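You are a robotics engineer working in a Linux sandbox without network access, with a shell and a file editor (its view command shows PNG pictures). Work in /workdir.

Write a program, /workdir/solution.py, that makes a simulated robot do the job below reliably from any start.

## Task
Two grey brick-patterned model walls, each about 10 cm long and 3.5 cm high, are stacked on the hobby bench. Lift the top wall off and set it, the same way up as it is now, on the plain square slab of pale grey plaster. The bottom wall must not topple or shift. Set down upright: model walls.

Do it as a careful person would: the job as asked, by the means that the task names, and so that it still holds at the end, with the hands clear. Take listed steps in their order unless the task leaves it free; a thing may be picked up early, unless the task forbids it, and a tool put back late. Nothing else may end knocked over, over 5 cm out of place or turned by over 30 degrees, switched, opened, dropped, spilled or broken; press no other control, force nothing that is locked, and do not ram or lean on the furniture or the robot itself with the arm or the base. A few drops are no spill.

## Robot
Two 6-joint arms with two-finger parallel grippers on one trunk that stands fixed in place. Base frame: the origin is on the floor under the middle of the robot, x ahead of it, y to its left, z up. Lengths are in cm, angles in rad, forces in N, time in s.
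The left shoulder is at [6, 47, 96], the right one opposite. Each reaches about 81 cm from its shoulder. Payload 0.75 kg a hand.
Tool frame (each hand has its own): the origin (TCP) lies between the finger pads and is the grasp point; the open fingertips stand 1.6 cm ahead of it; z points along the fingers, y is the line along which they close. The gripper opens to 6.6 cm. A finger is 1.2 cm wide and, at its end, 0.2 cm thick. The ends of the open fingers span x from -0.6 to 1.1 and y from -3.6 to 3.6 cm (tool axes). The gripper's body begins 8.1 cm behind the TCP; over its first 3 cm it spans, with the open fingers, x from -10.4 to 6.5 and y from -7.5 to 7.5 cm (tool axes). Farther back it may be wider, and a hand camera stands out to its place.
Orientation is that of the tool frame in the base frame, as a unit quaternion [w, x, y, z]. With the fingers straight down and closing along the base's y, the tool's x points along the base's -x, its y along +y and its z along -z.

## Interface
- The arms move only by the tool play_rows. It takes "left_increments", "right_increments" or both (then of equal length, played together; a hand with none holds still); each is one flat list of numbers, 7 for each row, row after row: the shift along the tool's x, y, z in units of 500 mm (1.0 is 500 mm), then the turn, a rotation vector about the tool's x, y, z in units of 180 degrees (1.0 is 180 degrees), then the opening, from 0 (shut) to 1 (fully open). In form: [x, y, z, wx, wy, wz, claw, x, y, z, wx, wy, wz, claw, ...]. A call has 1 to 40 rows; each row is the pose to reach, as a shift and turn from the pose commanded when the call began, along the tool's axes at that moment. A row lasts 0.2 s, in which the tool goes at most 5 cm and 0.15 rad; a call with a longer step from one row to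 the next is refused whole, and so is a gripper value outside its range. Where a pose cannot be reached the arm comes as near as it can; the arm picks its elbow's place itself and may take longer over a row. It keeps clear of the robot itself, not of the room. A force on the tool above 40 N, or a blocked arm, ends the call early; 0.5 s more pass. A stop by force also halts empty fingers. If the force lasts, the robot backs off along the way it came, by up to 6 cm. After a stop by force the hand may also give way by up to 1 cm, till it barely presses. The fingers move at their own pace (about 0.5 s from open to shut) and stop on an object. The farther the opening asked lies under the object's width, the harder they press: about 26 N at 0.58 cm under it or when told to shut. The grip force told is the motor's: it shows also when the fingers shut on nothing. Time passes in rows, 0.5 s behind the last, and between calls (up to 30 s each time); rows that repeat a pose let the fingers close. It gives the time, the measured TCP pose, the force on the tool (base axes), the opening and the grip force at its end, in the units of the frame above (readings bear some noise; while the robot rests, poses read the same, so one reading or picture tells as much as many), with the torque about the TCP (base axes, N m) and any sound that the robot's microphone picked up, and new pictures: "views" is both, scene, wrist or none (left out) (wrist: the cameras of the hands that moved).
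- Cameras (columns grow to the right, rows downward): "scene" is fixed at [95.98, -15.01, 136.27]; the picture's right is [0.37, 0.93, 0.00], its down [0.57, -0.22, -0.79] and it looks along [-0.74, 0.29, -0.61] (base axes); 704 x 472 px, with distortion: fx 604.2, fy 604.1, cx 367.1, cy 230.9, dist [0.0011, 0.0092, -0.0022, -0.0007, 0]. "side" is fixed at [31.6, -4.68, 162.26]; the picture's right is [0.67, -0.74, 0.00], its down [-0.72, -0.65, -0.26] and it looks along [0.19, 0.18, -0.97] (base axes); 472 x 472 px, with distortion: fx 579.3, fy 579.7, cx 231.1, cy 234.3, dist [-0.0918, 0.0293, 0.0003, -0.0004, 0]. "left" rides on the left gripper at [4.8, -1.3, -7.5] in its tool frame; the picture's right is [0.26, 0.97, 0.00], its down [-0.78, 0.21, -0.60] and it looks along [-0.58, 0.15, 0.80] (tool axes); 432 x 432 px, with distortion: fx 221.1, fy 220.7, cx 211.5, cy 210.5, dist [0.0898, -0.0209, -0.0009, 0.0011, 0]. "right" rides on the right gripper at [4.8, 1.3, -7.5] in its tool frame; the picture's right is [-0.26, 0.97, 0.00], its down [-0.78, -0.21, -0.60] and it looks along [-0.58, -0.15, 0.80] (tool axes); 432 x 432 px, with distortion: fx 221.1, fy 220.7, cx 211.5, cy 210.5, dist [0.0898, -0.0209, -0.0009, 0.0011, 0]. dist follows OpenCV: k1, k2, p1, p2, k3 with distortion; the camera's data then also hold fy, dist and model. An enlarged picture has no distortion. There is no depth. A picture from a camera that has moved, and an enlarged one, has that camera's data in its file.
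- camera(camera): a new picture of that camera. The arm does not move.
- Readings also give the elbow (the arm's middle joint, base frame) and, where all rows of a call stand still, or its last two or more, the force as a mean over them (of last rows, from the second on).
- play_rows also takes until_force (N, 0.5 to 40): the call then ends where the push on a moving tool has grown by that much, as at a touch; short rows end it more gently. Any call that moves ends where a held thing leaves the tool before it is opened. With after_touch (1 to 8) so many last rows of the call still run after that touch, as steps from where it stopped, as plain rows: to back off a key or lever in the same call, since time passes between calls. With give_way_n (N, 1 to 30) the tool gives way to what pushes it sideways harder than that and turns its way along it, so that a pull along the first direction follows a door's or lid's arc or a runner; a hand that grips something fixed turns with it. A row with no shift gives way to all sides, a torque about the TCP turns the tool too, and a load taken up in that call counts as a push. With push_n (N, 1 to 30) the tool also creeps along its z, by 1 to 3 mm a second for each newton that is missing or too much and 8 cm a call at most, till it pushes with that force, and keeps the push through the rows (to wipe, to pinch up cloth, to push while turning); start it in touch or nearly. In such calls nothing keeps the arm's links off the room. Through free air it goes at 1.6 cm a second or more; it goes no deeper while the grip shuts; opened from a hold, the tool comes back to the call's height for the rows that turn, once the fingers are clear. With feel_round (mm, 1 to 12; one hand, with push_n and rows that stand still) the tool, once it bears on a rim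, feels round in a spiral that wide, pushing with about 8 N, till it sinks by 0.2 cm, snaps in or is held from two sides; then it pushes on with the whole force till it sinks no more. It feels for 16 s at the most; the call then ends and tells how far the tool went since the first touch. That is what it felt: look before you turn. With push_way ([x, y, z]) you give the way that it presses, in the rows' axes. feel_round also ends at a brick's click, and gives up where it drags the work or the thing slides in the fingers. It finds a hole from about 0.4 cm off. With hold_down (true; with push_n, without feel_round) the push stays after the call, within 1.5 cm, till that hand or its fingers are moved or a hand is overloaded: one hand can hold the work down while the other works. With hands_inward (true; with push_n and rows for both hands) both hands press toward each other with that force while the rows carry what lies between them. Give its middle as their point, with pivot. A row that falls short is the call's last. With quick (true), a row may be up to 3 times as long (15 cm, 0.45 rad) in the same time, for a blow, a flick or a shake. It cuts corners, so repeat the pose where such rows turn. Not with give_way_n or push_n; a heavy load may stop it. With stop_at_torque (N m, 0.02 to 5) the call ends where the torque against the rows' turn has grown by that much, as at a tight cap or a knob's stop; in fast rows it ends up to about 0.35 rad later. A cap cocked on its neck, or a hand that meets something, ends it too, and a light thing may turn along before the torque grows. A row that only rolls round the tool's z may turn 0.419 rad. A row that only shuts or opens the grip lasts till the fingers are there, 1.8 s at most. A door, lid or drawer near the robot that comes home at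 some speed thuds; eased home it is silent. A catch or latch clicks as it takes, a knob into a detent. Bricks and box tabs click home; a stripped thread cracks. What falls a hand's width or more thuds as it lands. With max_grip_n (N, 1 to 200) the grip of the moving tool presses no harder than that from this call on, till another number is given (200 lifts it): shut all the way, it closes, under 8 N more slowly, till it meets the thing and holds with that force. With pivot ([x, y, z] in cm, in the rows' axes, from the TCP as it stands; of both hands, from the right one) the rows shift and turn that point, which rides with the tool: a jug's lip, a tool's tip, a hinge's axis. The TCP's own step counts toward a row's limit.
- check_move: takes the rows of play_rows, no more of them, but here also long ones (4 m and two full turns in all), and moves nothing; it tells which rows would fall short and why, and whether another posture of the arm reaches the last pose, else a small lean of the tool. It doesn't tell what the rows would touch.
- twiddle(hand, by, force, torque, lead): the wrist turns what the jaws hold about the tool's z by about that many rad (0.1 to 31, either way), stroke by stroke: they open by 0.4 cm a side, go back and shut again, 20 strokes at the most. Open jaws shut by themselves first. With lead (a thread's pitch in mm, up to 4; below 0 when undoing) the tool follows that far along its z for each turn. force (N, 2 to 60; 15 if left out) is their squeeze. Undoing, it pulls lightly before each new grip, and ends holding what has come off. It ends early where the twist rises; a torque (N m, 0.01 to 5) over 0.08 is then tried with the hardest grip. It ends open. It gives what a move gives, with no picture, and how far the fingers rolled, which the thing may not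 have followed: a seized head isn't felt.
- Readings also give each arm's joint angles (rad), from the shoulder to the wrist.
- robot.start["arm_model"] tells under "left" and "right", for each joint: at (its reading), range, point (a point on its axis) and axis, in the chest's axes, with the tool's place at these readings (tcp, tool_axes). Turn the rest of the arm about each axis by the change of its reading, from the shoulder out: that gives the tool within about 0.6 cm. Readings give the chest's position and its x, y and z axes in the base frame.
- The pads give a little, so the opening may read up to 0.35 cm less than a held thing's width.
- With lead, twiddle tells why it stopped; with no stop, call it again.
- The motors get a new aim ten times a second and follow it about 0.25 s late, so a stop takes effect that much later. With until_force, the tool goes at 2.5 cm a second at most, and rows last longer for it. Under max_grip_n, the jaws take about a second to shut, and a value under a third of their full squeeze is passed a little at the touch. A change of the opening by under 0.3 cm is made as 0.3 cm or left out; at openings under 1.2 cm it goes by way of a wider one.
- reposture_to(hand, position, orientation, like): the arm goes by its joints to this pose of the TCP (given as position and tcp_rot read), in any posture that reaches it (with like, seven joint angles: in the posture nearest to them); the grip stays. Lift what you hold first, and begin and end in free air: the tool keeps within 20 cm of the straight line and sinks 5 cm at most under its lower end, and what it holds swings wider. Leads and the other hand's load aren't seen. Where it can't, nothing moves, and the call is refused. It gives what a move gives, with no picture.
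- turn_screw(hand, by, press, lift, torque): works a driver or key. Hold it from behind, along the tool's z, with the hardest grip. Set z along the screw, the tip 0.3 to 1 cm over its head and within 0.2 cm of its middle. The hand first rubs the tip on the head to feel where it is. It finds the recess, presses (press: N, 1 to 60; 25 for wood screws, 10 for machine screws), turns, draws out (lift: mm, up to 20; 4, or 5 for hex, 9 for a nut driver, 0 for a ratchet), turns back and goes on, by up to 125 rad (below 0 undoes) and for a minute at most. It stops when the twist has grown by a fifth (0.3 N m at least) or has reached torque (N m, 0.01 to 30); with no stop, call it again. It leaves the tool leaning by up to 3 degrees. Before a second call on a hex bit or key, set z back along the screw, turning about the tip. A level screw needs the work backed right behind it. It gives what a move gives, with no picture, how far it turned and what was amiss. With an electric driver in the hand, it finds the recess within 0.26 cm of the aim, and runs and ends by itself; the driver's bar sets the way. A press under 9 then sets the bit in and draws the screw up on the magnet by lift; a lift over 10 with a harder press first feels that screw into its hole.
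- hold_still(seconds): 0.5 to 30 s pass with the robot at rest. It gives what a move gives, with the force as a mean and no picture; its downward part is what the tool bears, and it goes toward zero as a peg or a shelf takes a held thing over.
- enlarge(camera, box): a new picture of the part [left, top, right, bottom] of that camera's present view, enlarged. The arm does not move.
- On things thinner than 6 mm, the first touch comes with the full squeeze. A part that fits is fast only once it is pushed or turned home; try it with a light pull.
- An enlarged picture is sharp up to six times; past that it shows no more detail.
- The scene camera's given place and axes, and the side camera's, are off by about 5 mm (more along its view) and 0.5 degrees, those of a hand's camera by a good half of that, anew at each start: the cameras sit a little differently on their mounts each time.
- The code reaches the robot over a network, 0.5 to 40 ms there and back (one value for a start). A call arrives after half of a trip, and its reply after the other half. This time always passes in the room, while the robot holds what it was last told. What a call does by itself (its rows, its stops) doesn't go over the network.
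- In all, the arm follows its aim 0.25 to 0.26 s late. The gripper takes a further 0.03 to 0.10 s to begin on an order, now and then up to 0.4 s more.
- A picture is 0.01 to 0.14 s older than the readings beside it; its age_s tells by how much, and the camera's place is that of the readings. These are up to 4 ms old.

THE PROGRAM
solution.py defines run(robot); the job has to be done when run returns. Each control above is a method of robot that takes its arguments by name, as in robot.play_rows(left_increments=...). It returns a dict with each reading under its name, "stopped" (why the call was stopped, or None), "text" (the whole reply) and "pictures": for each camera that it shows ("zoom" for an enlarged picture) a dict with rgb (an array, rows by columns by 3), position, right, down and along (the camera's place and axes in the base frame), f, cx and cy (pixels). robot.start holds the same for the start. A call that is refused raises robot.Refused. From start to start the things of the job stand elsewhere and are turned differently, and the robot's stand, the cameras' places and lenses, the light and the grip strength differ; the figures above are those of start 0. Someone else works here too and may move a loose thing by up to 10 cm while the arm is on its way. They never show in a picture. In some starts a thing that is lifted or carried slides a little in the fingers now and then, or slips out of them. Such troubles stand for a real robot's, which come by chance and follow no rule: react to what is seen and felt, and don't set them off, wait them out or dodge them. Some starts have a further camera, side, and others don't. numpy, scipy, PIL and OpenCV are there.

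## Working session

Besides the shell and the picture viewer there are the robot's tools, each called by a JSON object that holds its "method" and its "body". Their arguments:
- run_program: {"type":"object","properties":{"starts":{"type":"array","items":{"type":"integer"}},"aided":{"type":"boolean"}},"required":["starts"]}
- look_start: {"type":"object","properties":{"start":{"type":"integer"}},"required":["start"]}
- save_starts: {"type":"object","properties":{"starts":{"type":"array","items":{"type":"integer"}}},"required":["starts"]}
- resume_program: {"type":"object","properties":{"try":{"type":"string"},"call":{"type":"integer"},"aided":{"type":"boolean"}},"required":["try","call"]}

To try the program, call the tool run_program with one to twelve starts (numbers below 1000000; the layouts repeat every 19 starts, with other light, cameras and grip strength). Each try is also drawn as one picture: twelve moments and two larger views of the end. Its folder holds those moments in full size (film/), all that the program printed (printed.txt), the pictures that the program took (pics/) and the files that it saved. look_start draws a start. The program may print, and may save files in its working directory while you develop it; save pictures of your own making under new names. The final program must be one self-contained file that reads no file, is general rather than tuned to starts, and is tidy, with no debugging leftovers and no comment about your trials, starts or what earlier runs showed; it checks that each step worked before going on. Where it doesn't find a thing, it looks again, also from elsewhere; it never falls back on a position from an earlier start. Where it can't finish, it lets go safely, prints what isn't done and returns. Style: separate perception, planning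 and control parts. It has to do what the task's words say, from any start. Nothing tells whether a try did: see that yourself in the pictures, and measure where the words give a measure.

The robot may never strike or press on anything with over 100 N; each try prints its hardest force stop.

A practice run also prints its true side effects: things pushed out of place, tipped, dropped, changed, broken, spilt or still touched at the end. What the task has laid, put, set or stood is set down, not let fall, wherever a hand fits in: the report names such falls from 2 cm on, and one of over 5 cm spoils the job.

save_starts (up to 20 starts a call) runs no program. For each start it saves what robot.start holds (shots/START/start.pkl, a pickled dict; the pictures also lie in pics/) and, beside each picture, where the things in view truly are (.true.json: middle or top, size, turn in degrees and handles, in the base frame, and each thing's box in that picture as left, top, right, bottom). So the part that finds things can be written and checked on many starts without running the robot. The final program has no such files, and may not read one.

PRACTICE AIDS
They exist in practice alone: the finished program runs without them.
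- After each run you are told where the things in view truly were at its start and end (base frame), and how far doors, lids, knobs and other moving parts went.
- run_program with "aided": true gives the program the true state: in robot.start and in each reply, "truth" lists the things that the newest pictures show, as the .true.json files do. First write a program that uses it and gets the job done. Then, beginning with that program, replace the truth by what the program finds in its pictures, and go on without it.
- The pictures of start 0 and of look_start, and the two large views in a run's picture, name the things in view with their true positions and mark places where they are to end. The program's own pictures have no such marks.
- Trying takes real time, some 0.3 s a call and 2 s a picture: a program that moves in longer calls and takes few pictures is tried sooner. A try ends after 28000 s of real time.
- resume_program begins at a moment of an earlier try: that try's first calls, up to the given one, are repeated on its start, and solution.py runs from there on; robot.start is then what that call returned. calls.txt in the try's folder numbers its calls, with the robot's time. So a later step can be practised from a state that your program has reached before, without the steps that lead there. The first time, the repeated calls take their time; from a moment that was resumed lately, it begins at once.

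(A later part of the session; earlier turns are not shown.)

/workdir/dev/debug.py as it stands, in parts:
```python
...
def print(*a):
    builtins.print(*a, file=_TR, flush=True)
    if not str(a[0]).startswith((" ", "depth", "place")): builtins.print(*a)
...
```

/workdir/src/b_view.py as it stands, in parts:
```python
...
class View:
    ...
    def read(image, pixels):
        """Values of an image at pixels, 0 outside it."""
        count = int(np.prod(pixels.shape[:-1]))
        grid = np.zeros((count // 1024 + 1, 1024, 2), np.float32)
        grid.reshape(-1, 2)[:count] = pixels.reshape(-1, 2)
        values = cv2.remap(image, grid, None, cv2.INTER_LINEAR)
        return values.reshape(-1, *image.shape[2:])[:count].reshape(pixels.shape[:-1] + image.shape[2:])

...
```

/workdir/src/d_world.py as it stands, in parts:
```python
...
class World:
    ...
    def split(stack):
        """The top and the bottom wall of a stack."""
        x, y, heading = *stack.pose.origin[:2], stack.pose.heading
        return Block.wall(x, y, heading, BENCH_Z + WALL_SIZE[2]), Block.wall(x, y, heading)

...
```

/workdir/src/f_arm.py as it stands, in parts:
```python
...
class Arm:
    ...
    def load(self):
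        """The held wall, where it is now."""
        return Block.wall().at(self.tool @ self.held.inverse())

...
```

{"method": "run_program", "body": {"starts": [100,101,102,103,104,105,106,107,108,109,110,111]}}

```text
start 100: the program ran to its end; ended at 205 s after 158 calls; force stops 0; side effects: none; picture: runs/021_start100/film.png
truly, at the start (base frame, cm): model wall middle [67.2, 15.0, 85.4], turned -90.0 degrees; plaster model base middle [58.6, -2.8, 80.9], turned 174.0 degrees; model wall middle [67.2, 15.0, 81.8], turned -90.0 degrees
truly, at the end (base frame, cm): model wall middle [67.2, 15.0, 85.4], turned -90.0 degrees; plaster model base middle [58.6, -2.8, 80.9], turned 174.0 degrees; model wall middle [67.2, 15.0, 81.8], turned -90.0 degrees
Setback: the wall is not where it should be.
Setback: the wall is not where it should be.
Setback: the wall is not where it should be.
Setback: the wall is not where it should be.
Setback: the wall is not where it should be.
Setback: the wall is not where it should be.
Setback: the wall is not where it should be.
Setback: the wall is not where it should be.
Setback: the wall is not where it should be.
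Setback: the wall is not where it should be.
Setback: the wall is not where it should be.
Setback: the wall is not where it should be.
Setback: the wall is not where it should be.
Setback: the wall is not where it should be.
Not done: the top wall does not stand on the slab, since there were too many setbacks.

start 101: the program ran to its end; ended at 300 s after 318 calls; force stops 0; side effects: none; picture: runs/021_start101/film.png
truly, at the start (base frame, cm): model wall middle [53.9, 15.0, 85.4], turned -90.0 degrees; plaster model base middle [55.9, -15.6, 80.9], turned 87.0 degrees; model wall middle [53.9, 15.0, 81.8], turned -90.0 degrees
truly, at the end (base frame, cm): model wall middle [55.1, 2.6, 81.8], turned -52.0 degrees; plaster model base middle [55.9, -15.6, 80.9], turned 87.0 degrees; model wall middle [53.9, 15.0, 81.8], turned -90.0 degrees
Setback: the wall's place is hard to come at.
Setback: the wall's place is hard to come at.
Setback: the wall's place is hard to come at.
Setback: the wall's place is hard to come at.
Setback: the wall's place is hard to come at.
Setback: the wall's place is hard to come at.
Setback: the wall's place is hard to come at.
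Setback: the wall's place is hard to come at.
Setback: the wall's place is hard to come at.
Setback: the wall's place is hard to come at.
Setback: the wall's place is hard to come at.
Setback: the wall's place is hard to come at.
Setback: the wall's place is hard to come at.
Setback: the wall's place is hard to come at.
Not done: the top wall does not stand on the slab, since there were too many setbacks.
leg: left span 2.2 tilt 36 off -0.0 skew 0 | slid 0.1 cm 1 deg

start 102: the program ran to its end; ended at 72 s after 48 calls; force stops 1, the hardest at 40 N; side effects: none; picture: runs/021_start102/film.png
truly, at the start (base frame, cm): model wall middle [58.0, 5.0, 85.4], turned -90.0 degrees; plaster model base middle [63.1, -8.8, 80.9], turned -94.0 degrees; model wall middle [58.0, 5.0, 81.8], turned -90.0 degrees; dice tower middle [57.5, 79.5, 88.5], turned 0.0 degrees
truly, at the end (base frame, cm): model wall middle [63.3, -8.7, 83.6], turned -125.0 degrees; plaster model base middle [63.1, -8.8, 80.9], turned -94.0 degrees; model wall middle [58.0, 5.0, 81.8], turned -90.0 degrees
STOP stopped in row 4 (right hand): the force on the tool passed its limit at 40 N (the readings are from after the stop); the commanded pose is now the me slack 1.7 w 2.1
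leg: right span 2.2 tilt 60 off 0.7 skew -15 | slid 0.1 cm 1 deg
The top wall stands on the slab.

start 103: the program ran to its end; ended at 130 s after 82 calls; force stops 0; side effects: none; picture: runs/021_start103/film.png
truly, at the start (base frame, cm): model wall middle [58.0, 16.1, 85.4], turned -90.0 degrees; plaster model base middle [65.9, -8.0, 80.9], turned 100.0 degrees; model wall middle [58.0, 16.1, 81.8], turned -90.0 degrees
truly, at the end (base frame, cm): model wall middle [65.9, -7.9, 83.6], turned -141.0 degrees; plaster model base middle [65.9, -8.0, 80.9], turned 100.0 degrees; model wall middle [58.0, 16.1, 81.8], turned -90.0 degrees
leg: left span 2.2 tilt 45 off -0.0 skew 0 | slid 0.3 cm 3 deg
leg: right span 2.2 tilt 45 off -0.0 skew -4 | slid 0.1 cm 3 deg
The top wall stands on the slab.

start 104: the program ran to its end; ended at 125 s after 85 calls; force stops 0; side effects: none; picture: runs/021_start104/film.png
truly, at the start (base frame, cm): model wall middle [63.0, 14.8, 85.4], turned -90.0 degrees; plaster model base middle [60.6, -15.4, 80.9], turned 33.0 degrees; model wall middle [63.0, 14.8, 81.8], turned -90.0 degrees; dice tower middle [62.5, 74.5, 88.5], turned 0.0 degrees; nickel middle [57.9, 93.5, 80.5], turned 111.0 degrees; quarter middle [61.5, 92.9, 80.5], turned 19.0 degrees; coin dish middle [60.5, 98.5, 80.6], turned -90.0 degrees; arcade token middle [63.1, 96.3, 80.5], turned -48.0 degrees
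truly, at the end (base frame, cm): model wall middle [60.4, -15.2, 83.6], turned -114.0 degrees; plaster model base middle [60.6, -15.4, 80.9], turned 33.0 degrees; model wall middle [62.9, 14.8, 81.8], turned -86.0 degrees
truly, parts that move: teal gamepad left thumb stick turns from 0 (shut) to 20 (open) degrees: -0 at the start, -0 to -0 on the way, -0 at the end
leg: left span 2.2 tilt 48 off -0.0 skew 6 | slid 0.4 cm 3 deg
leg: right span 2.2 tilt 45 off -0.0 skew -30 | slid 1.0 cm 1 deg
The top wall stands on the slab.

start 105: the program ran to its end; ended at 135 s after 98 calls; force stops 0; side effects: none; picture: runs/021_start105/film.png
truly, at the start (base frame, cm): model wall middle [58.0, 12.7, 85.4], turned -90.0 degrees; plaster model base middle [58.1, -12.4, 80.9], turned -3.0 degrees; model wall middle [58.0, 12.7, 81.8], turned -90.0 degrees; dice tower middle [57.5, 89.5, 88.5], turned 0.0 degrees
truly, at the end (base frame, cm): model wall middle [58.1, -12.3, 83.6], turned -117.0 degrees; plaster model base middle [58.1, -12.4, 80.9], turned -3.0 degrees; model wall middle [58.0, 12.7, 81.8], turned -90.0 degrees; badge middle [58.5, -68.7, 80.7], turned -90.0 degrees
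truly, parts that move: resin curing box door turns from 0 (shut) to 120 (open) degrees: 0 at the start, 0 to 0 on the way, 0 at the end; teal gamepad left thumb stick turns from 0 (shut) to 20 (open) degrees: -0 at the start, -0 to -0 on the way, -0 at the end; teal gamepad right thumb stick turns from 0 (shut) to 20 (open) degrees: -0 at the start, -0 to -0 on the way, -0 at the end; teal gamepad battery button slides from 0 (shut) to 2 (open) mm: -0 at the start, -0 to -0 on the way, -0 at the end; orange gamepad left thumb stick turns from 0 (shut) to 20 (open) degrees: -0 at the start, -0 to -0 on the way, -0 at the end
leg: left span 2.2 tilt 45 off -0.0 skew 0 | slid 0.7 cm 2 deg
leg: right span 2.2 tilt 42 off -0.0 skew -9 | slid 0.2 cm 1 deg
The top wall stands on the slab.

start 106: the program ran to its end; ended at 78 s after 52 calls; force stops 0; side effects: none; picture: runs/021_start106/film.png
truly, at the start (base frame, cm): model wall middle [58.0, 23.7, 85.4], turned -90.0 degrees; plaster model base middle [59.8, 1.5, 80.9], turned 155.0 degrees; model wall middle [58.0, 23.7, 81.8], turned -90.0 degrees; dice tower middle [57.5, 74.5, 88.5], turned 0.0 degrees; nickel middle [52.9, 93.5, 80.5], turned 111.0 degrees; quarter middle [56.5, 92.9, 80.5], turned 19.0 degrees; dime middle [54.3, 97.9, 80.5], turned 44.0 degrees; coin dish middle [55.5, 98.5, 80.6], turned -90.0 degrees; arcade token middle [58.1, 96.3, 80.5], turned -48.0 degrees
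truly, at the end (base frame, cm): model wall middle [60.6, 1.4, 83.6], turned -45.0 degrees; plaster model base middle [59.8, 1.5, 80.9], turned 155.0 degrees; model wall middle [58.1, 23.7, 81.8], turned -91.0 degrees
Setback: the wall is not where it should be.
leg: left span 2.2 tilt 45 off -0.0 skew 0 | slid 0.5 cm 2 deg
The top wall stands on the slab.

start 107: the program ran to its end; ended at 73 s after 48 calls; force stops 0; side effects: none; picture: runs/021_start107/film.png
truly, at the start (base frame, cm): model wall middle [58.0, 3.4, 85.4], turned -90.0 degrees; plaster model base middle [64.2, -19.3, 80.9], turned 21.0 degrees; model wall middle [58.0, 3.4, 81.8], turned -90.0 degrees
truly, at the end (base frame, cm): model wall middle [64.4, -19.1, 83.6], turned -131.0 degrees; plaster model base middle [64.2, -19.3, 80.9], turned 21.0 degrees; model wall middle [58.1, 3.3, 81.8], turned -93.0 degrees
truly, parts that move: paint mixer mode dial turns from 0 (shut) to 120 (open) degrees: 0 at the start, 0 to 0 on the way, 0 at the end
leg: right span 2.2 tilt 60 off 0.7 skew -12 | slid 0.7 cm 6 deg
The top wall stands on the slab.

start 108: the program ran to its end; ended at 71 s after 47 calls; force stops 0; side effects: none; picture: runs/021_start108/film.png
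truly, at the start (base frame, cm): model wall middle [58.0, 5.0, 85.4], turned -90.0 degrees; plaster model base middle [60.7, -20.2, 80.9], turned 114.0 degrees; model wall middle [58.0, 5.0, 81.8], turned -90.0 degrees; dice tower middle [57.5, 84.5, 88.5], turned 0.0 degrees; game cartridge middle [70.8, 90.0, 84.2], turned -90.0 degrees; quarter middle [56.5, 102.9, 80.5], turned 19.0 degrees; game disc middle [78.2, 73.0, 86.5], turned -90.0 degrees
truly, at the end (base frame, cm): model wall middle [61.0, -20.3, 83.6], turned -121.0 degrees; plaster model base middle [60.7, -20.2, 80.9], turned 114.0 degrees; model wall middle [58.1, 5.0, 81.8], turned -92.0 degrees
truly, parts that move: teal gamepad left thumb stick turns from 0 (shut) to 20 (open) degrees: -0 at the start, -0 to -0 on the way, -0 at the end; teal gamepad right thumb stick turns from 0 (shut) to 20 (open) degrees: -0 at the start, -0 to -0 on the way, -0 at the end; orange gamepad left thumb stick turns from 0 (shut) to 20 (open) degrees: -0 at the start, -0 to -0 on the way, -0 at the end; orange gamepad right thumb stick turns from 0 (shut) to 20 (open) degrees: -0 at the start, -0 to -0 on the way, -0 at the end
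leg: right span 2.2 tilt 60 off 0.7 skew -15 | slid 0.1 cm 1 deg
The top wall stands on the slab.

start 109: the program ran to its end; ended at 80 s after 52 calls; force stops 0; side effects: none; picture: runs/021_start109/film.png
truly, at the start (base frame, cm): model wall middle [53.9, 10.0, 85.4], turned -90.0 degrees; plaster model base middle [58.6, -10.6, 80.9], turned -23.0 degrees; model wall middle [53.9, 10.0, 81.8], turned -90.0 degrees; rechargeable battery middle [77.4, 29.5, 83.0], turned -90.0 degrees; owl figure middle [80.0, 18.0, 82.9], turned -90.0 degrees; robot figure middle [80.0, 11.5, 83.0], turned -90.0 degrees; print tray middle [80.0, 11.5, 80.6], turned -90.0 degrees; rechargeable battery middle [77.4, 33.5, 83.0], turned -90.0 degrees
truly, at the end (base frame, cm): model wall middle [58.1, -9.6, 83.6], turned -45.0 degrees; plaster model base middle [58.6, -10.6, 80.9], turned -23.0 degrees; model wall middle [53.9, 10.0, 81.8], turned -90.0 degrees
leg: left span 2.2 tilt 60 off 0.7 skew 0 | slid 1.2 cm 3 deg
The top wall stands on the slab.

start 110: the program ran to its end; ended at 63 s after 44 calls; force stops 0; side effects: none; picture: runs/021_start110/film.png
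truly, at the start (base frame, cm): model wall middle [58.0, 12.8, 85.4], turned -90.0 degrees; plaster model base middle [55.4, 0.0, 80.9], turned 177.0 degrees; model wall middle [58.0, 12.8, 81.8], turned -90.0 degrees; dice tower middle [57.5, 89.5, 88.5], turned 0.0 degrees; art brush middle [75.0, -8.5, 80.5], turned -82.0 degrees; palette with green paint middle [76.5, -30.0, 80.4], turned -90.0 degrees; die middle [77.5, 2.0, 80.8], turned -50.0 degrees
truly, at the end (base frame, cm): model wall middle [55.4, -0.1, 83.6], turned -52.0 degrees; plaster model base middle [55.4, 0.0, 80.9], turned 177.0 degrees; model wall middle [58.0, 12.8, 81.8], turned -90.0 degrees
truly, parts that move: resin curing box door turns from 0 (shut) to 120 (open) degrees: 0 at the start, 0 to 0 on the way, 0 at the end; resin curing box time dial turns from 0 (shut) to 120 (open) degrees: 0 at the start, 0 to 0 on the way, 0 at the end; resin curing box start button slides from 0 (shut) to 3 (open) mm: -0 at the start, -0 to -0 on the way, -0 at the end
leg: left span 2.2 tilt 42 off -0.0 skew 0 | slid 1.8 cm 3 deg
The top wall stands on the slab.

start 111: the program ran to its end; ended at 130 s after 81 calls; force stops 0; side effects: none; picture: runs/021_start111/film.png
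truly, at the start (base frame, cm): model wall middle [63.1, 10.0, 85.4], turned -90.0 degrees; plaster model base middle [64.7, -19.4, 80.9], turned -159.0 degrees; model wall middle [63.1, 10.0, 81.8], turned -90.0 degrees; dice tower middle [57.5, 74.5, 88.5], turned 0.0 degrees; dime middle [54.3, 97.9, 80.5], turned 44.0 degrees; arcade token middle [58.1, 96.3, 80.5], turned -48.0 degrees; coin dish middle [55.5, 98.5, 80.6], turned -90.0 degrees; quarter middle [52.7, 100.9, 80.5], turned -23.0 degrees; game cartridge middle [70.8, 80.0, 84.2], turned -90.0 degrees; arcade token middle [56.9, 100.1, 80.5], turned -115.0 degrees; quarter middle [53.3, 104.3, 80.5], turned -90.0 degrees; game cartridge middle [75.3, 80.0, 84.2], turned -90.0 degrees; arcade token middle [57.5, 103.5, 80.5], turned 178.0 degrees; art brush middle [75.0, -23.5, 80.5], turned -82.0 degrees
truly, at the end (base frame, cm): model wall middle [64.7, -19.4, 83.6], turned -132.0 degrees; plaster model base middle [64.7, -19.4, 80.9], turned -159.0 degrees; model wall middle [63.1, 10.0, 81.8], turned -90.0 degrees
leg: left span 2.2 tilt 51 off -0.0 skew 12 | slid 0.2 cm 2 deg
leg: right span 2.2 tilt 45 off -0.0 skew -15 | slid 0.1 cm 1 deg
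The top wall stands on the slab.
```

```bash
cd /workdir && head -45 runs/021_start100/trace.txt | cut -c1-170; echo ======; grep -v "search\|sync" runs/021_start101/trace.txt | sed -n '/^leg/,$p' | sed -n '30,90p' | cut -c1-190
```

```text
   search [10.   2.2  7.2] 0.84 [68.01 15.17 83.6 ]
   measure#1 stack shift [-0.03 -0.02 -0.11] turn [ 0.2  -0.23  0.14] agreed 0.82
     evidence 0.93
   relief -0.94 [-0.94  0.   -0.  ]
   search [9.  9.  1.8] 0.90 [59.59 -2.39 80.9 ]
   search [10.   2.2  7.2] 0.99 [67.01 15.11 83.6 ]
   measure#2 stack shift [ 0.06  0.05 -0.11] turn [0.28 0.21 0.06] agreed 1.00
     evidence 1.07
   relief -0.63 [-0.63  0.   -0.  ]
   search [9.  9.  1.8] 1.00 [58.38 -2.7  80.9 ]
  grasp left span 2.2 tilt 57 off -0.0 skew 15
  t=2.8 sync right moved [ 0.01  0.01 -0.06] None
  t=7.7 right rows 20 at [ 32.95 -42.1  106.21] err [-0.07 -0.1   0.21] dq [-3 -7  0  0  1 -1] way [-1 -1  1 -1  1 -1] mid [  2 -10   0   0  -6   1] slack 19.9 F [13.5, 3
  t=8.4 sync left moved [-0.02 -0.03  0.06] None
  t=14.2 left rows 24 at [63.92 25.71 92.91] err [-0.24 -0.03 -1.15] dq [  4   8  14 -12 -10   7] way [-1  1 -1  1 -1 -1] mid [ -3 -21 -11   9   2  -5] slack 5.8 F [-23.6
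   search [10.   2.2  7.2] 0.80 [68.01 15.17 83.6 ]
   search [10.   2.2  7.2] 1.00 [67.02 15.11 83.6 ]
   search [9.  9.  1.8] 0.90 [59.6  -2.42 80.9 ]
   search [9.  9.  1.8] 1.00 [58.38 -2.73 80.9 ]
   measure#3 stack shift [-0.2  -0.28 -0.23] turn [ 0.47  0.35 -1.01] agreed 0.64
     evidence 0.62
   measure#4 stack shift [ 0.17 -0.54 -0.19] turn [ 0.29  0.1  -1.21] agreed 0.65
     evidence 0.63
   measure#5 stack shift [0.31 0.19 0.26] turn [-0.21  0.79  5.37] agreed 0.31
     evidence 0.45
   measure#6 stack shift [-0.52  0.28 -0.2 ] turn [0.72 0.59 6.53] agreed 0.49
     evidence 0.58
   measure#7 stack shift [ 0.14  0.49 -1.17] turn [1.06 0.44 3.04] agreed 0.44
     evidence 0.55
Setback: the wall is not where it should be.
  t=18.6 grip 6.6: width 6.6 force 0.1 at [64.14 25.79 92.95]
  t=19.7 left rows 1 at [64.09 26.35 93.51] err [ 0.07  0.14 -0.49] dq [-2 10 -3  0  1 -3] way [-1 -1 -1 -1  1  1] mid [ -1 -28  -9   9   2  -3] slack 5.9 F [-2.7, -0.4, 
   search [10.   2.2  7.2] 0.79 [68.01 15.17 83.6 ]
   measure#8 stack shift [-0.03 -0.03 -0.12] turn [ 0.19 -0.24  0.09] agreed 0.80
     evidence 0.91
   relief -0.95 [-0.95 -0.   -0.  ]
   search [9.  9.  1.8] 0.90 [59.59 -2.42 80.9 ]
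   search [10.   2.2  7.2] 1.00 [67.01 15.11 83.6 ]
   measure#9 stack shift [ 0.06  0.06 -0.13] turn [0.32 0.2  0.14] agreed 1.00
     evidence 1.07
   relief -0.56 [-0.56  0.   -0.  ]
   search [9.  9.  1.8] 1.00 [58.39 -2.74 80.9 ]
  grasp left span 2.2 tilt 57 off -0.0 skew 15
  t=23.2 left rows 2 at [64.28 25.83 94.11] err [0.1  0.09 0.06] dq [-1 -2  3  1 -6 -5] way [ 1 -1 -1  1 -1 -1] mid [  0 -26 -11   9   7   1] slack 5.8 F [12.4, 0.2, -4.8
   search [10.   2.2  7.2] 0.80 [68.01 15.17 83.6 ]
======
```

```bash
cd /workdir && grep -v "sync" runs/021_start106/trace.txt | grep -B22 -A16 Setback | cut -c1-170
```

```text
   search [10.   2.2  7.2] 0.71 [58.14 23.25 83.6 ]
   search [9.  9.  1.8] 0.86 [59.98  0.95 80.9 ]
   search [10.   2.2  7.2] 1.00 [57.87 23.38 83.6 ]
   measure#1 stack shift [ 0.02 -0.03 -0.29] turn [-0.04  0.02 -0.  ] agreed 1.00
     evidence 1.06
   relief -0.91 [-0.91  0.   -0.  ]
   search [9.  9.  1.8] 1.00 [59.66  1.14 80.9 ]
  grasp left span 2.2 tilt 42 off -0.0 skew 0
  t=8.7 right rows 23 at [ 32.9  -41.96 106.19] err [-0.11  0.03  0.18] dq [ 2 -9  2  0 -2  4] way [-1 -1  1 -1 -1 -1] mid [-1 -8 -2  0 -4 -3] slack 19.9 F [15.0, 3.6, 6.
  t=15.3 left rows 25 at [57.8  34.4  93.22] err [-0.07  0.22 -1.07] dq [ -2  10  15  -7 -15   0] way [ 1  1 -1  1 -1 -1] mid [  1 -23 -11   5   6   0] slack 7.1 F [-23.5
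   search [10.   2.2  7.2] 0.63 [58.16 23.26 83.6 ]
   search [10.   2.2  7.2] 1.00 [57.87 23.37 83.6 ]
   search [9.  9.  1.8] 0.86 [59.99  0.97 80.9 ]
   search [9.  9.  1.8] 1.00 [59.66  1.14 80.9 ]
   measure#2 stack shift [-1.02  0.26 -0.08] turn [ 2.32  2.49 -1.12] agreed 0.63
     evidence 0.53
   measure#3 stack shift [-0.   -0.19  0.33] turn [-0.46 -0.3   3.01] agreed 0.21
     evidence 0.37
   measure#4 stack shift [ 0.19  0.85 -1.95] turn [ 2.24 -0.41  1.92] agreed 0.45
     evidence 0.55
   measure#5 stack shift [-0.01 -0.03 -0.04] turn [-0.07  1.98 -1.68] agreed 0.44
     evidence 0.49
Setback: the wall is not where it should be.
  t=18.9 grip 6.6: width 6.59 force 0.1 at [57.86 34.29 93.23]
  t=20.1 left rows 1 at [57.68 34.45 93.64] err [-0.18 -0.1  -0.36] dq [ 3  5  3 -4  3 -3] way [-1 -1 -1 -1  1  1] mid [ -1 -26 -13   8   4   3] slack 7.0 F [-3.1, -1.1, 
   search [10.   2.2  7.2] 0.63 [58.16 23.25 83.6 ]
   search [9.  9.  1.8] 0.86 [59.99  0.98 80.9 ]
   search [10.   2.2  7.2] 1.00 [57.87 23.37 83.6 ]
   measure#6 stack shift [ 0.01 -0.02 -0.28] turn [-0.04  0.01  0.01] agreed 1.00
     evidence 1.06
   relief -0.93 [-0.93  0.   -0.  ]
   search [9.  9.  1.8] 1.00 [59.67  1.13 80.9 ]
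  grasp left span 2.2 tilt 42 off -0.0 skew 0
  t=23.7 left rows 2 at [58.05 34.25 94.49] err [0.17 0.08 0.2 ] dq [-2  1 -9  0  3  5] way [ 1 -1 -1  1 -1 -1] mid [  0 -27  -6   8   2  -1] slack 7.1 F [4.9, 0.1, -4.8]
   search [10.   2.2  7.2] 0.64 [58.15 23.26 83.6 ]
   search [10.   2.2  7.2] 1.00 [57.87 23.38 83.6 ]
   search [9.  9.  1.8] 0.85 [59.99  0.97 80.9 ]
   search [9.  9.  1.8] 1.00 [59.67  1.14 80.9 ]
   measure#7 stack shift [-1.03  0.58 -1.24] turn [ 2.64  2.75 -0.3 ] agreed 0.95
```

```bash
cd /workdir && grep -v "search\|sync" runs/021_start101/trace.txt | grep -B22 -A12 -m1 Setback | cut -c1-190; python3 - <<'E'
import cv2,numpy as np
ims=[cv2.imread(f'/workdir/runs/021_start{s}/m{n:02d}.jpg') for s,n in((100,3),(100,4),(106,2),(106,7))]
cv2.imwrite('/workdir/v.png',cv2.resize(np.vstack([np.hstack(ims[:2]),np.hstack(ims[2:])]),None,fx=1.3,fy=1.3))
E
```

```text
  t=27.0 left rows 1 at [54.91 15.45 86.32] err [ 0.2  -0.04 -0.05] dq [-1  6 -8  1 -1  0] way [ 1  1 -1 -1 -1  1] mid [  1 -28  -3   3  -1   2] slack 7.3 F [-20.9, 8.9, 1.7] w 6.6 
  t=28.1 left rows 1 at [54.58 15.65 86.13] err [-0.14  0.17 -0.24] dq [-1 -2 12 -1 -6 -3] way [ 1 -1  1 -1 -1  1] mid [  2 -26 -11   4   3   4] slack 7.3 F [23.8, -9.7, -3.8] w 6.6 
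   measure#4 stack shift [-0.06 -0.   -0.09] turn [-0.1  -0.67  0.31] agreed 0.95
     evidence 0.91
     flex left [-0.33 -0.01 -0.47] [-2.05 -2.63 -2.01] q [ 0.63  1.09 -1.5 ] True
  t=29.8 left rows 1 at [54.64 15.46 86.32] err [ 0.02 -0.02 -0.05] dq [ 0  1  0  2 -2  0] way [ 1 -1  1  1 -1 -1] mid [  2 -27 -12   3   4   4] slack 7.7 F [19.6, -8.2, -4.5] w 6.6 
  t=31.1 grip 3.2: width 3.19 force 0.0 at [54.57 15.49 86.35]
  t=32.4 grip 0.0: width 2.08 force 33.0 at [54.54 15.45 86.41]
  t=34.3 left rows 5 at [54.57 15.44 88.87] err [ 0.03 -0.02  0.17] dq [ 0 -2 -1  0  1  2] way [ 1 -1 -1 -1  1  1] mid [  2 -25 -11   3   4   3] slack 7.4 F [0.5, 0.8, -10.1] w 2.08 
   measure#5 wall shift [-0.11 -0.09  0.06] turn [0.27 0.1  0.23] agreed 0.83
  place 19.73652150208516 False [53.   2.4 81.8] -90.0
  t=40.0 left rows 16 at [52.93  3.13 88.85] err [-0.1  -0.04  0.21] dq [ 3 -4 -2 -9  5  4] way [ 1  1 -1 -1  1  1] mid [ -1 -22  -9  10   0   0] slack 2.9 F [-24.0, 18.5, -1.7] w 2.08 
   measure#6 wall shift [-0.02 -0.    0.01] turn [-0.07  0.08 -0.25] agreed 0.83
  place 18.904039366481342 False [53.   2.4 81.8] -90.0
  t=43.5 left rows 5 at [53.02  3.17 88.58] err [-0.02  0.   -0.06] dq [ 0  4 -7  0  7  0] way [-1  1  1  1 -1  1] mid [ -1 -26  -4  10  -5   0] slack 3.0 F [-8.3, 3.9, 3.4] w 2.08 
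   measure#7 wall shift [-0.01  0.    0.  ] turn [-0.01  0.05 -0.1 ] agreed 0.81
  place 18.852670430067654 False [53.   2.4 81.8] -90.0
  t=47.1 left rows 5 at [53.03  3.14 88.63] err [-0.02 -0.03 -0.01] dq [-1 -1  3  6 -2  4] way [-1 -1  1  1 -1  1] mid [ -1 -26  -6   6  -4  -3] slack 3.0 F [-6.7, 3.5, -6.5] w 2.08 
   measure#8 wall shift [-0.01  0.    0.  ] turn [ 0.01  0.05 -0.09] agreed 0.82
  place 18.84819358566982 False [53.   2.4 81.8] -90.0
  t=50.9 left rows 5 at [53.23  3.2  88.63] err [ 0.17  0.03 -0.01] dq [-3  0  4  6 -9 -7] way [-1 -1  1 -1 -1 -1] mid [  1 -25  -9   1   4   2] slack 3.0 F [21.3, -15.4, -1.6] w 2.08 
   measure#9 wall shift [ 0. -0. -0.] turn [0.01 0.02 0.04] agreed 0.84
Setback: the wall's place is hard to come at.
  t=52.8 left rows 2 at [53.08  3.58 89.66] err [-0.14 -0.07 -0.47] dq [ 2  6  3  0 -2 -4] way [-1 -1  1 -1  1  1] mid [ -1 -30 -11   1   5   5] slack 3.1 F [20.0, -15.9, -5.2] w 2.08 
   measure#10 wall shift [0. 0. 0.] turn [-0.02  0.01  0.02] agreed 0.83
  place 18.939683287610197 False [53.   2.4 81.8] -90.0
  t=56.8 left rows 7 at [53.12  3.34 89.08] err [0.07 0.17 0.44] dq [ -3 -10   4   0   3  -5] way [ 1  1 -1 -1  1  1] mid [  1 -23 -14   2   3   8] slack 3.0 F [-12.9, 10.4, 1.5] w 2.08 
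   measure#11 wall shift [-0. -0. -0.] turn [-0.01  0.02 -0.03] agreed 0.84
  place 18.85978398446597 False [53.   2.4 81.8] -90.0
  t=60.4 left rows 6 at [53.06  3.19 88.69] err [0.   0.01 0.05] dq [ 0 -2  2  0 -1 -3] way [ 1  1 -1 -1  1  1] mid [  1 -21 -15   2   4  11] slack 3.0 F [-16.2, 12.0, 0.4] w 2.08 
   measure#12 wall shift [ 0.  0. -0.] turn [0.03 0.01 0.02] agreed 0.83
  place 18.829537170282002 False [53.   2.4 81.8] -90.0
  t=64.0 left rows 5 at [53.12  2.99 88.81] err [ 0.06 -0.18  0.18] dq [  2  10 -26  -6  16  14] way [ 1  1 -1 -1  1  1] mid [  0 -29   4   6  -9   0] slack 3.0 F [-19.1, 13.6, -0.1] w 2.08 
   measure#13 wall shift [ 0. -0.  0.] turn [-0.02 -0.02 -0.  ] agreed 0.85
  place 18.84234611282579 False [53.   2.4 81.8] -90.0
```

View /workdir/v.png

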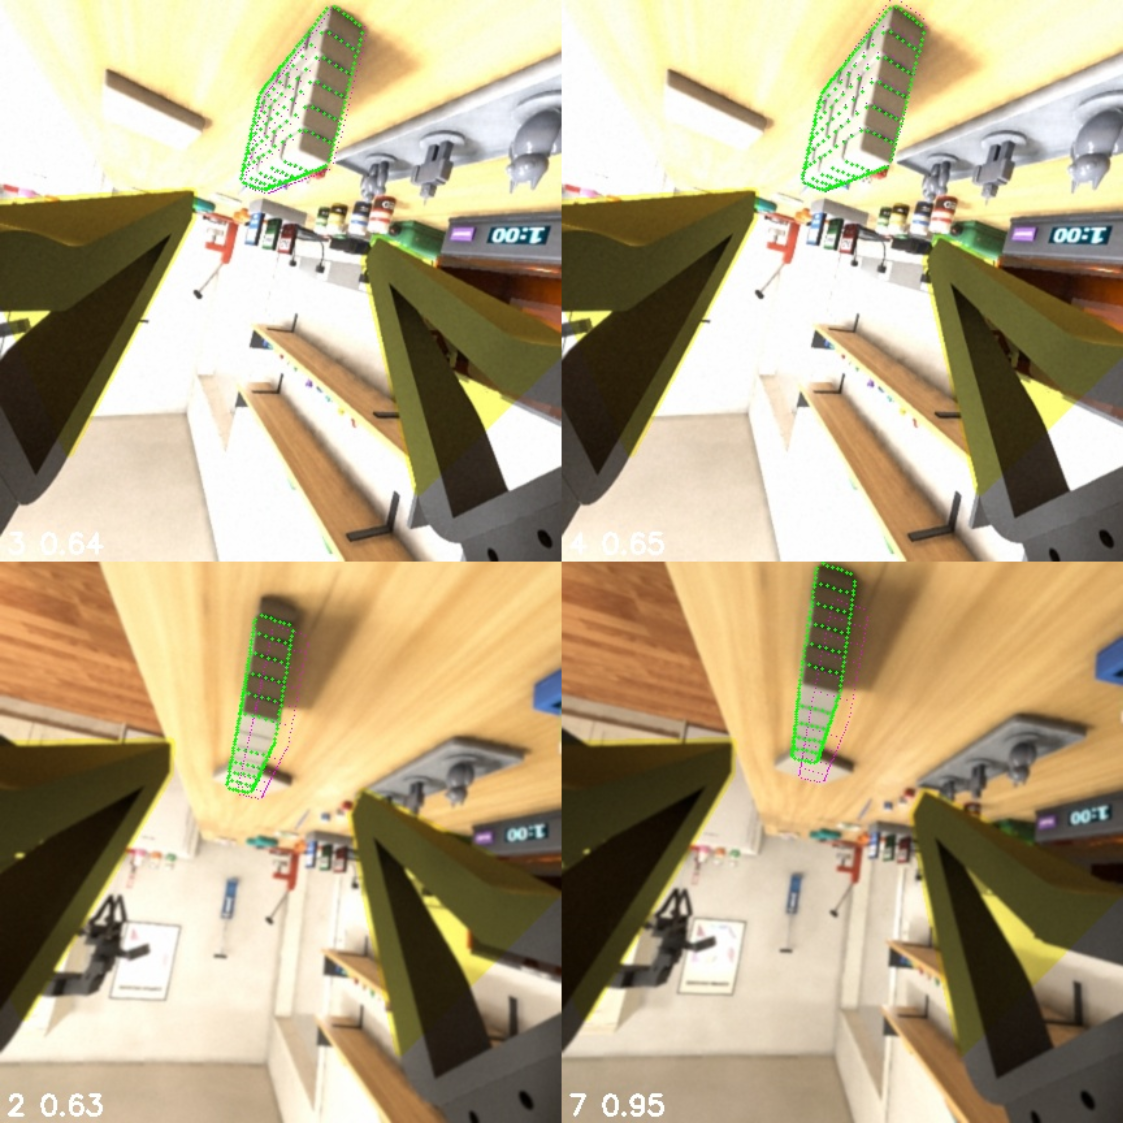

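```bash
cd /workdir && cat > dev/t12.py <<'E'
exec(open('/workdir/dev/lib.py').read())
rows=[]
for f in sorted(glob.glob('/workdir/runs/0[12]*/log.pkl')):
    try: L=pickle.load(open(f,'rb'))
    except Exception: continue
    M=[o for o in L if o['kind']=='measure' and o['rgb'].shape[:2]==(432,432) and o['focal'][0]<300]
    if not M: continue
    o=M[0]; rgb=o['rgb'][:150].astype(float); op=o['open'][:150]>0
    rows.append((f.split('/')[-2],(rgb.min(2)[op]>235).mean(),(rgb.max(2)[op]>250).mean(),np.median(rgb.mean(2)[op])))
rows.sort(key=lambda r:-r[3])
seen=set()
for r in rows:
    k=r[0].split('start')[1]
    if k in seen: continue
    seen.add(k); print('%s white %.2f clipped %.2f median %.0f'%r)
E
python3 dev/t12.py | awk 'NR<=14 || NR%6==0'; ls runs/021_start100/pics | head -8; ls shots | wc -l
```

```text
021_start100 white 0.19 clipped 0.70 median 236
019_start13 white 0.08 clipped 0.63 median 228
017_start10 white 0.00 clipped 0.42 median 200
012_start23 white 0.00 clipped 0.52 median 200
018_start8 white 0.00 clipped 0.53 median 200
012_start34 white 0.00 clipped 0.47 median 193
021_start108 white 0.00 clipped 0.40 median 193
017_start16 white 0.00 clipped 0.34 median 192
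013_start54 white 0.00 clipped 0.20 median 189
013_start61 white 0.00 clipped 0.30 median 187
021_start106 white 0.00 clipped 0.30 median 187
013_start65 white 0.00 clipped 0.32 median 185
017_start18 white 0.00 clipped 0.40 median 184
020_start11 white 0.00 clipped 0.10 median 179
012_start33 white 0.00 clipped 0.00 median 174
011_start46 white 0.00 clipped 0.00 median 167
011_start28 white 0.00 clipped 0.00 median 160
012_start30 white 0.00 clipped 0.00 median 153
021_start107 white 0.00 clipped 0.00 median 146
021_start104 white 0.00 clipped 0.00 median 145
021_start109 white 0.00 clipped 0.00 median 135
000_left.json
000_left.png
000_right.json
000_right.png
000_scene.json
000_scene.png
000_side.json
000_side.png
60
```

```bash
cd /workdir && python3 - <<'E'
import cv2,glob,numpy as np
fs=sorted(glob.glob('runs/021_start100/pics/*left.png'))[:2]+sorted(glob.glob('runs/021_start100/pics/*right.png'))[:1]
print(fs)
ims=[cv2.imread(f) for f in fs]+[cv2.resize(cv2.imread(sorted(glob.glob('runs/021_start100/pics/*scene.png'))[0]),(644,432))]
cv2.imwrite('v.png',np.hstack(ims))
E
```

```text
['runs/021_start100/pics/000_left.png', 'runs/021_start100/pics/013_left.png', 'runs/021_start100/pics/000_right.png']
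```

View /workdir/v.png

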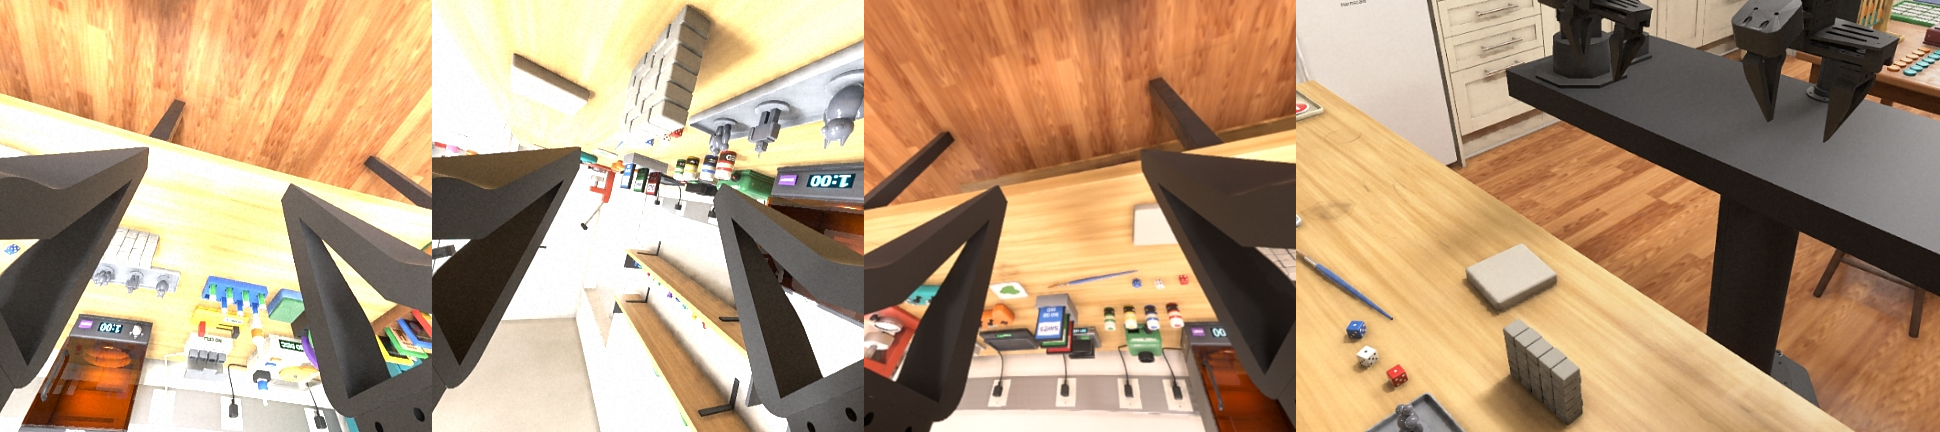

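{"method": "save_starts", "body": {"starts": [300,301,302,303,304,305,306,307,308,309,310,311,312,313,314,315,316,317,318,319]}}

```text
shots/300: start.pkl, pics/000_scene.true.json, pics/000_right.true.json, pics/000_left.true.json, pics/000_side.true.json
shots/301: start.pkl, pics/000_scene.true.json, pics/000_right.true.json, pics/000_left.true.json, pics/000_side.true.json
shots/302: start.pkl, pics/000_scene.true.json, pics/000_right.true.json, pics/000_left.true.json, pics/000_side.true.json
shots/303: start.pkl, pics/000_scene.true.json, pics/000_right.true.json, pics/000_left.true.json, pics/000_side.true.json
shots/304: start.pkl, pics/000_scene.true.json, pics/000_right.true.json, pics/000_left.true.json, pics/000_side.true.json
shots/305: start.pkl, pics/000_scene.true.json, pics/000_right.true.json, pics/000_left.true.json, pics/000_side.true.json
shots/306: start.pkl, pics/000_scene.true.json, pics/000_right.true.json, pics/000_left.true.json, pics/000_side.true.json
shots/307: start.pkl, pics/000_scene.true.json, pics/000_right.true.json, pics/000_left.true.json, pics/000_side.true.json
shots/308: start.pkl, pics/000_scene.true.json, pics/000_right.true.json, pics/000_left.true.json, pics/000_side.true.json
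shots/309: start.pkl, pics/000_scene.true.json, pics/000_right.true.json, pics/000_left.true.json, pics/000_side.true.json
shots/310: start.pkl, pics/000_scene.true.json, pics/000_right.true.json, pics/000_left.true.json, pics/000_side.true.json
shots/311: start.pkl, pics/000_scene.true.json, pics/000_right.true.json, pics/000_left.true.json, pics/000_side.true.json
shots/312: start.pkl, pics/000_scene.true.json, pics/000_right.true.json, pics/000_left.true.json, pics/000_side.true.json
shots/313: start.pkl, pics/000_scene.true.json, pics/000_right.true.json, pics/000_left.true.json, pics/000_side.true.json
shots/314: start.pkl, pics/000_scene.true.json, pics/000_right.true.json, pics/000_left.true.json, pics/000_side.true.json
shots/315: start.pkl, pics/000_scene.true.json, pics/000_right.true.json, pics/000_left.true.json, pics/000_side.true.json
shots/316: start.pkl, pics/000_scene.true.json, pics/000_right.true.json, pics/000_left.true.json, pics/000_side.true.json
shots/317: start.pkl, pics/000_scene.true.json, pics/000_right.true.json, pics/000_left.true.json, pics/000_side.true.json
shots/318: start.pkl, pics/000_scene.true.json, pics/000_right.true.json, pics/000_left.true.json, pics/000_side.true.json
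shots/319: start.pkl, pics/000_scene.true.json, pics/000_right.true.json, pics/000_left.true.json, pics/000_side.true.json
```

{"method": "save_starts", "body": {"starts": [320,321,322,323,324,325,326,327,328,329,330,331,332,333,334,335,336,337,338,339]}}

```text
shots/320: start.pkl, pics/000_scene.true.json, pics/000_right.true.json, pics/000_left.true.json, pics/000_side.true.json
shots/321: start.pkl, pics/000_scene.true.json, pics/000_right.true.json, pics/000_left.true.json, pics/000_side.true.json
shots/322: start.pkl, pics/000_scene.true.json, pics/000_right.true.json, pics/000_left.true.json, pics/000_side.true.json
shots/323: start.pkl, pics/000_scene.true.json, pics/000_right.true.json, pics/000_left.true.json, pics/000_side.true.json
shots/324: start.pkl, pics/000_scene.true.json, pics/000_right.true.json, pics/000_left.true.json, pics/000_side.true.json
shots/325: start.pkl, pics/000_scene.true.json, pics/000_right.true.json, pics/000_left.true.json, pics/000_side.true.json
shots/326: start.pkl, pics/000_scene.true.json, pics/000_right.true.json, pics/000_left.true.json, pics/000_side.true.json
shots/327: start.pkl, pics/000_scene.true.json, pics/000_right.true.json, pics/000_left.true.json, pics/000_side.true.json
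shots/328: start.pkl, pics/000_scene.true.json, pics/000_right.true.json, pics/000_left.true.json, pics/000_side.true.json
shots/329: start.pkl, pics/000_scene.true.json, pics/000_right.true.json, pics/000_left.true.json, pics/000_side.true.json
shots/330: start.pkl, pics/000_scene.true.json, pics/000_right.true.json, pics/000_left.true.json, pics/000_side.true.json
shots/331: start.pkl, pics/000_scene.true.json, pics/000_right.true.json, pics/000_left.true.json, pics/000_side.true.json
shots/332: start.pkl, pics/000_scene.true.json, pics/000_right.true.json, pics/000_left.true.json, pics/000_side.true.json
shots/333: start.pkl, pics/000_scene.true.json, pics/000_right.true.json, pics/000_left.true.json, pics/000_side.true.json
shots/334: start.pkl, pics/000_scene.true.json, pics/000_right.true.json, pics/000_left.true.json, pics/000_side.true.json
shots/335: start.pkl, pics/000_scene.true.json, pics/000_right.true.json, pics/000_left.true.json, pics/000_side.true.json
shots/336: start.pkl, pics/000_scene.true.json, pics/000_right.true.json, pics/000_left.true.json, pics/000_side.true.json
shots/337: start.pkl, pics/000_scene.true.json, pics/000_right.true.json, pics/000_left.true.json, pics/000_side.true.json
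shots/338: start.pkl, pics/000_scene.true.json, pics/000_right.true.json, pics/000_left.true.json, pics/000_side.true.json
shots/339: start.pkl, pics/000_scene.true.json, pics/000_right.true.json, pics/000_left.true.json, pics/000_side.true.json
```

{"method": "save_starts", "body": {"starts": [340,341,342,343,344,345,346,347,348,349,350,351,352,353,354,355,356,357,358,359]}}

```text
shots/340: start.pkl, pics/000_scene.true.json, pics/000_right.true.json, pics/000_left.true.json, pics/000_side.true.json
shots/341: start.pkl, pics/000_scene.true.json, pics/000_right.true.json, pics/000_left.true.json, pics/000_side.true.json
shots/342: start.pkl, pics/000_scene.true.json, pics/000_right.true.json, pics/000_left.true.json, pics/000_side.true.json
shots/343: start.pkl, pics/000_scene.true.json, pics/000_right.true.json, pics/000_left.true.json, pics/000_side.true.json
shots/344: start.pkl, pics/000_scene.true.json, pics/000_right.true.json, pics/000_left.true.json, pics/000_side.true.json
shots/345: start.pkl, pics/000_scene.true.json, pics/000_right.true.json, pics/000_left.true.json, pics/000_side.true.json
shots/346: start.pkl, pics/000_scene.true.json, pics/000_right.true.json, pics/000_left.true.json, pics/000_side.true.json
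shots/347: start.pkl, pics/000_scene.true.json, pics/000_right.true.json, pics/000_left.true.json, pics/000_side.true.json
shots/348: start.pkl, pics/000_scene.true.json, pics/000_right.true.json, pics/000_left.true.json, pics/000_side.true.json
shots/349: start.pkl, pics/000_scene.true.json, pics/000_right.true.json, pics/000_left.true.json, pics/000_side.true.json
shots/350: start.pkl, pics/000_scene.true.json, pics/000_right.true.json, pics/000_left.true.json, pics/000_side.true.json
shots/351: start.pkl, pics/000_scene.true.json, pics/000_right.true.json, pics/000_left.true.json, pics/000_side.true.json
shots/352: start.pkl, pics/000_scene.true.json, pics/000_right.true.json, pics/000_left.true.json, pics/000_side.true.json
shots/353: start.pkl, pics/000_scene.true.json, pics/000_right.true.json, pics/000_left.true.json, pics/000_side.true.json
shots/354: start.pkl, pics/000_scene.true.json, pics/000_right.true.json, pics/000_left.true.json, pics/000_side.true.json
shots/355: start.pkl, pics/000_scene.true.json, pics/000_right.true.json, pics/000_left.true.json, pics/000_side.true.json
shots/356: start.pkl, pics/000_scene.true.json, pics/000_right.true.json, pics/000_left.true.json, pics/000_side.true.json
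shots/357: start.pkl, pics/000_scene.true.json, pics/000_right.true.json, pics/000_left.true.json, pics/000_side.true.json
shots/358: start.pkl, pics/000_scene.true.json, pics/000_right.true.json, pics/000_left.true.json, pics/000_side.true.json
shots/359: start.pkl, pics/000_scene.true.json, pics/000_right.true.json, pics/000_left.true.json, pics/000_side.true.json
```

{"method": "save_starts", "body": {"starts": [360,361,362,363,364,365,366,367,368,369,370,371,372,373,374,375,376,377,378,379]}}

```text
shots/360: start.pkl, pics/000_scene.true.json, pics/000_right.true.json, pics/000_left.true.json, pics/000_side.true.json
shots/361: start.pkl, pics/000_scene.true.json, pics/000_right.true.json, pics/000_left.true.json, pics/000_side.true.json
shots/362: start.pkl, pics/000_scene.true.json, pics/000_right.true.json, pics/000_left.true.json, pics/000_side.true.json
shots/363: start.pkl, pics/000_scene.true.json, pics/000_right.true.json, pics/000_left.true.json, pics/000_side.true.json
shots/364: start.pkl, pics/000_scene.true.json, pics/000_right.true.json, pics/000_left.true.json, pics/000_side.true.json
shots/365: start.pkl, pics/000_scene.true.json, pics/000_right.true.json, pics/000_left.true.json, pics/000_side.true.json
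shots/366: start.pkl, pics/000_scene.true.json, pics/000_right.true.json, pics/000_left.true.json, pics/000_side.true.json
shots/367: start.pkl, pics/000_scene.true.json, pics/000_right.true.json, pics/000_left.true.json, pics/000_side.true.json
shots/368: start.pkl, pics/000_scene.true.json, pics/000_right.true.json, pics/000_left.true.json, pics/000_side.true.json
shots/369: start.pkl, pics/000_scene.true.json, pics/000_right.true.json, pics/000_left.true.json, pics/000_side.true.json
shots/370: start.pkl, pics/000_scene.true.json, pics/000_right.true.json, pics/000_left.true.json, pics/000_side.true.json
shots/371: start.pkl, pics/000_scene.true.json, pics/000_right.true.json, pics/000_left.true.json, pics/000_side.true.json
shots/372: start.pkl, pics/000_scene.true.json, pics/000_right.true.json, pics/000_left.true.json, pics/000_side.true.json
shots/373: start.pkl, pics/000_scene.true.json, pics/000_right.true.json, pics/000_left.true.json, pics/000_side.true.json
shots/374: start.pkl, pics/000_scene.true.json, pics/000_right.true.json, pics/000_left.true.json, pics/000_side.true.json
shots/375: start.pkl, pics/000_scene.true.json, pics/000_right.true.json, pics/000_left.true.json, pics/000_side.true.json
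shots/376: start.pkl, pics/000_scene.true.json, pics/000_right.true.json, pics/000_left.true.json, pics/000_side.true.json
shots/377: start.pkl, pics/000_scene.true.json, pics/000_right.true.json, pics/000_left.true.json, pics/000_side.true.json
shots/378: start.pkl, pics/000_scene.true.json, pics/000_right.true.json, pics/000_left.true.json, pics/000_side.true.json
shots/379: start.pkl, pics/000_scene.true.json, pics/000_right.true.json, pics/000_left.true.json, pics/000_side.true.json
```

{"method": "save_starts", "body": {"starts": [380,381,382,383,384,385,386,387,388,389,390,391,392,393,394,395,396,397,100,106]}}

```text
shots/380: start.pkl, pics/000_scene.true.json, pics/000_right.true.json, pics/000_left.true.json, pics/000_side.true.json
shots/381: start.pkl, pics/000_scene.true.json, pics/000_right.true.json, pics/000_left.true.json, pics/000_side.true.json
shots/382: start.pkl, pics/000_scene.true.json, pics/000_right.true.json, pics/000_left.true.json, pics/000_side.true.json
shots/383: start.pkl, pics/000_scene.true.json, pics/000_right.true.json, pics/000_left.true.json, pics/000_side.true.json
shots/384: start.pkl, pics/000_scene.true.json, pics/000_right.true.json, pics/000_left.true.json, pics/000_side.true.json
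shots/385: start.pkl, pics/000_scene.true.json, pics/000_right.true.json, pics/000_left.true.json, pics/000_side.true.json
shots/386: start.pkl, pics/000_scene.true.json, pics/000_right.true.json, pics/000_left.true.json, pics/000_side.true.json
shots/387: start.pkl, pics/000_scene.true.json, pics/000_right.true.json, pics/000_left.true.json, pics/000_side.true.json
shots/388: start.pkl, pics/000_scene.true.json, pics/000_right.true.json, pics/000_left.true.json, pics/000_side.true.json
shots/389: start.pkl, pics/000_scene.true.json, pics/000_right.true.json, pics/000_left.true.json, pics/000_side.true.json
shots/390: start.pkl, pics/000_scene.true.json, pics/000_right.true.json, pics/000_left.true.json, pics/000_side.true.json
shots/391: start.pkl, pics/000_scene.true.json, pics/000_right.true.json, pics/000_left.true.json, pics/000_side.true.json
shots/392: start.pkl, pics/000_scene.true.json, pics/000_right.true.json, pics/000_left.true.json, pics/000_side.true.json
shots/393: start.pkl, pics/000_scene.true.json, pics/000_right.true.json, pics/000_left.true.json, pics/000_side.true.json
shots/394: start.pkl, pics/000_scene.true.json, pics/000_right.true.json, pics/000_left.true.json, pics/000_side.true.json
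shots/395: start.pkl, pics/000_scene.true.json, pics/000_right.true.json, pics/000_left.true.json, pics/000_side.true.json
shots/396: start.pkl, pics/000_scene.true.json, pics/000_right.true.json, pics/000_left.true.json, pics/000_side.true.json
shots/397: start.pkl, pics/000_scene.true.json, pics/000_right.true.json, pics/000_left.true.json, pics/000_side.true.json
shots/100: start.pkl, pics/000_scene.true.json, pics/000_right.true.json, pics/000_left.true.json, pics/000_side.true.json
shots/106: start.pkl, pics/000_scene.true.json, pics/000_right.true.json, pics/000_left.true.json, pics/000_side.true.json
```

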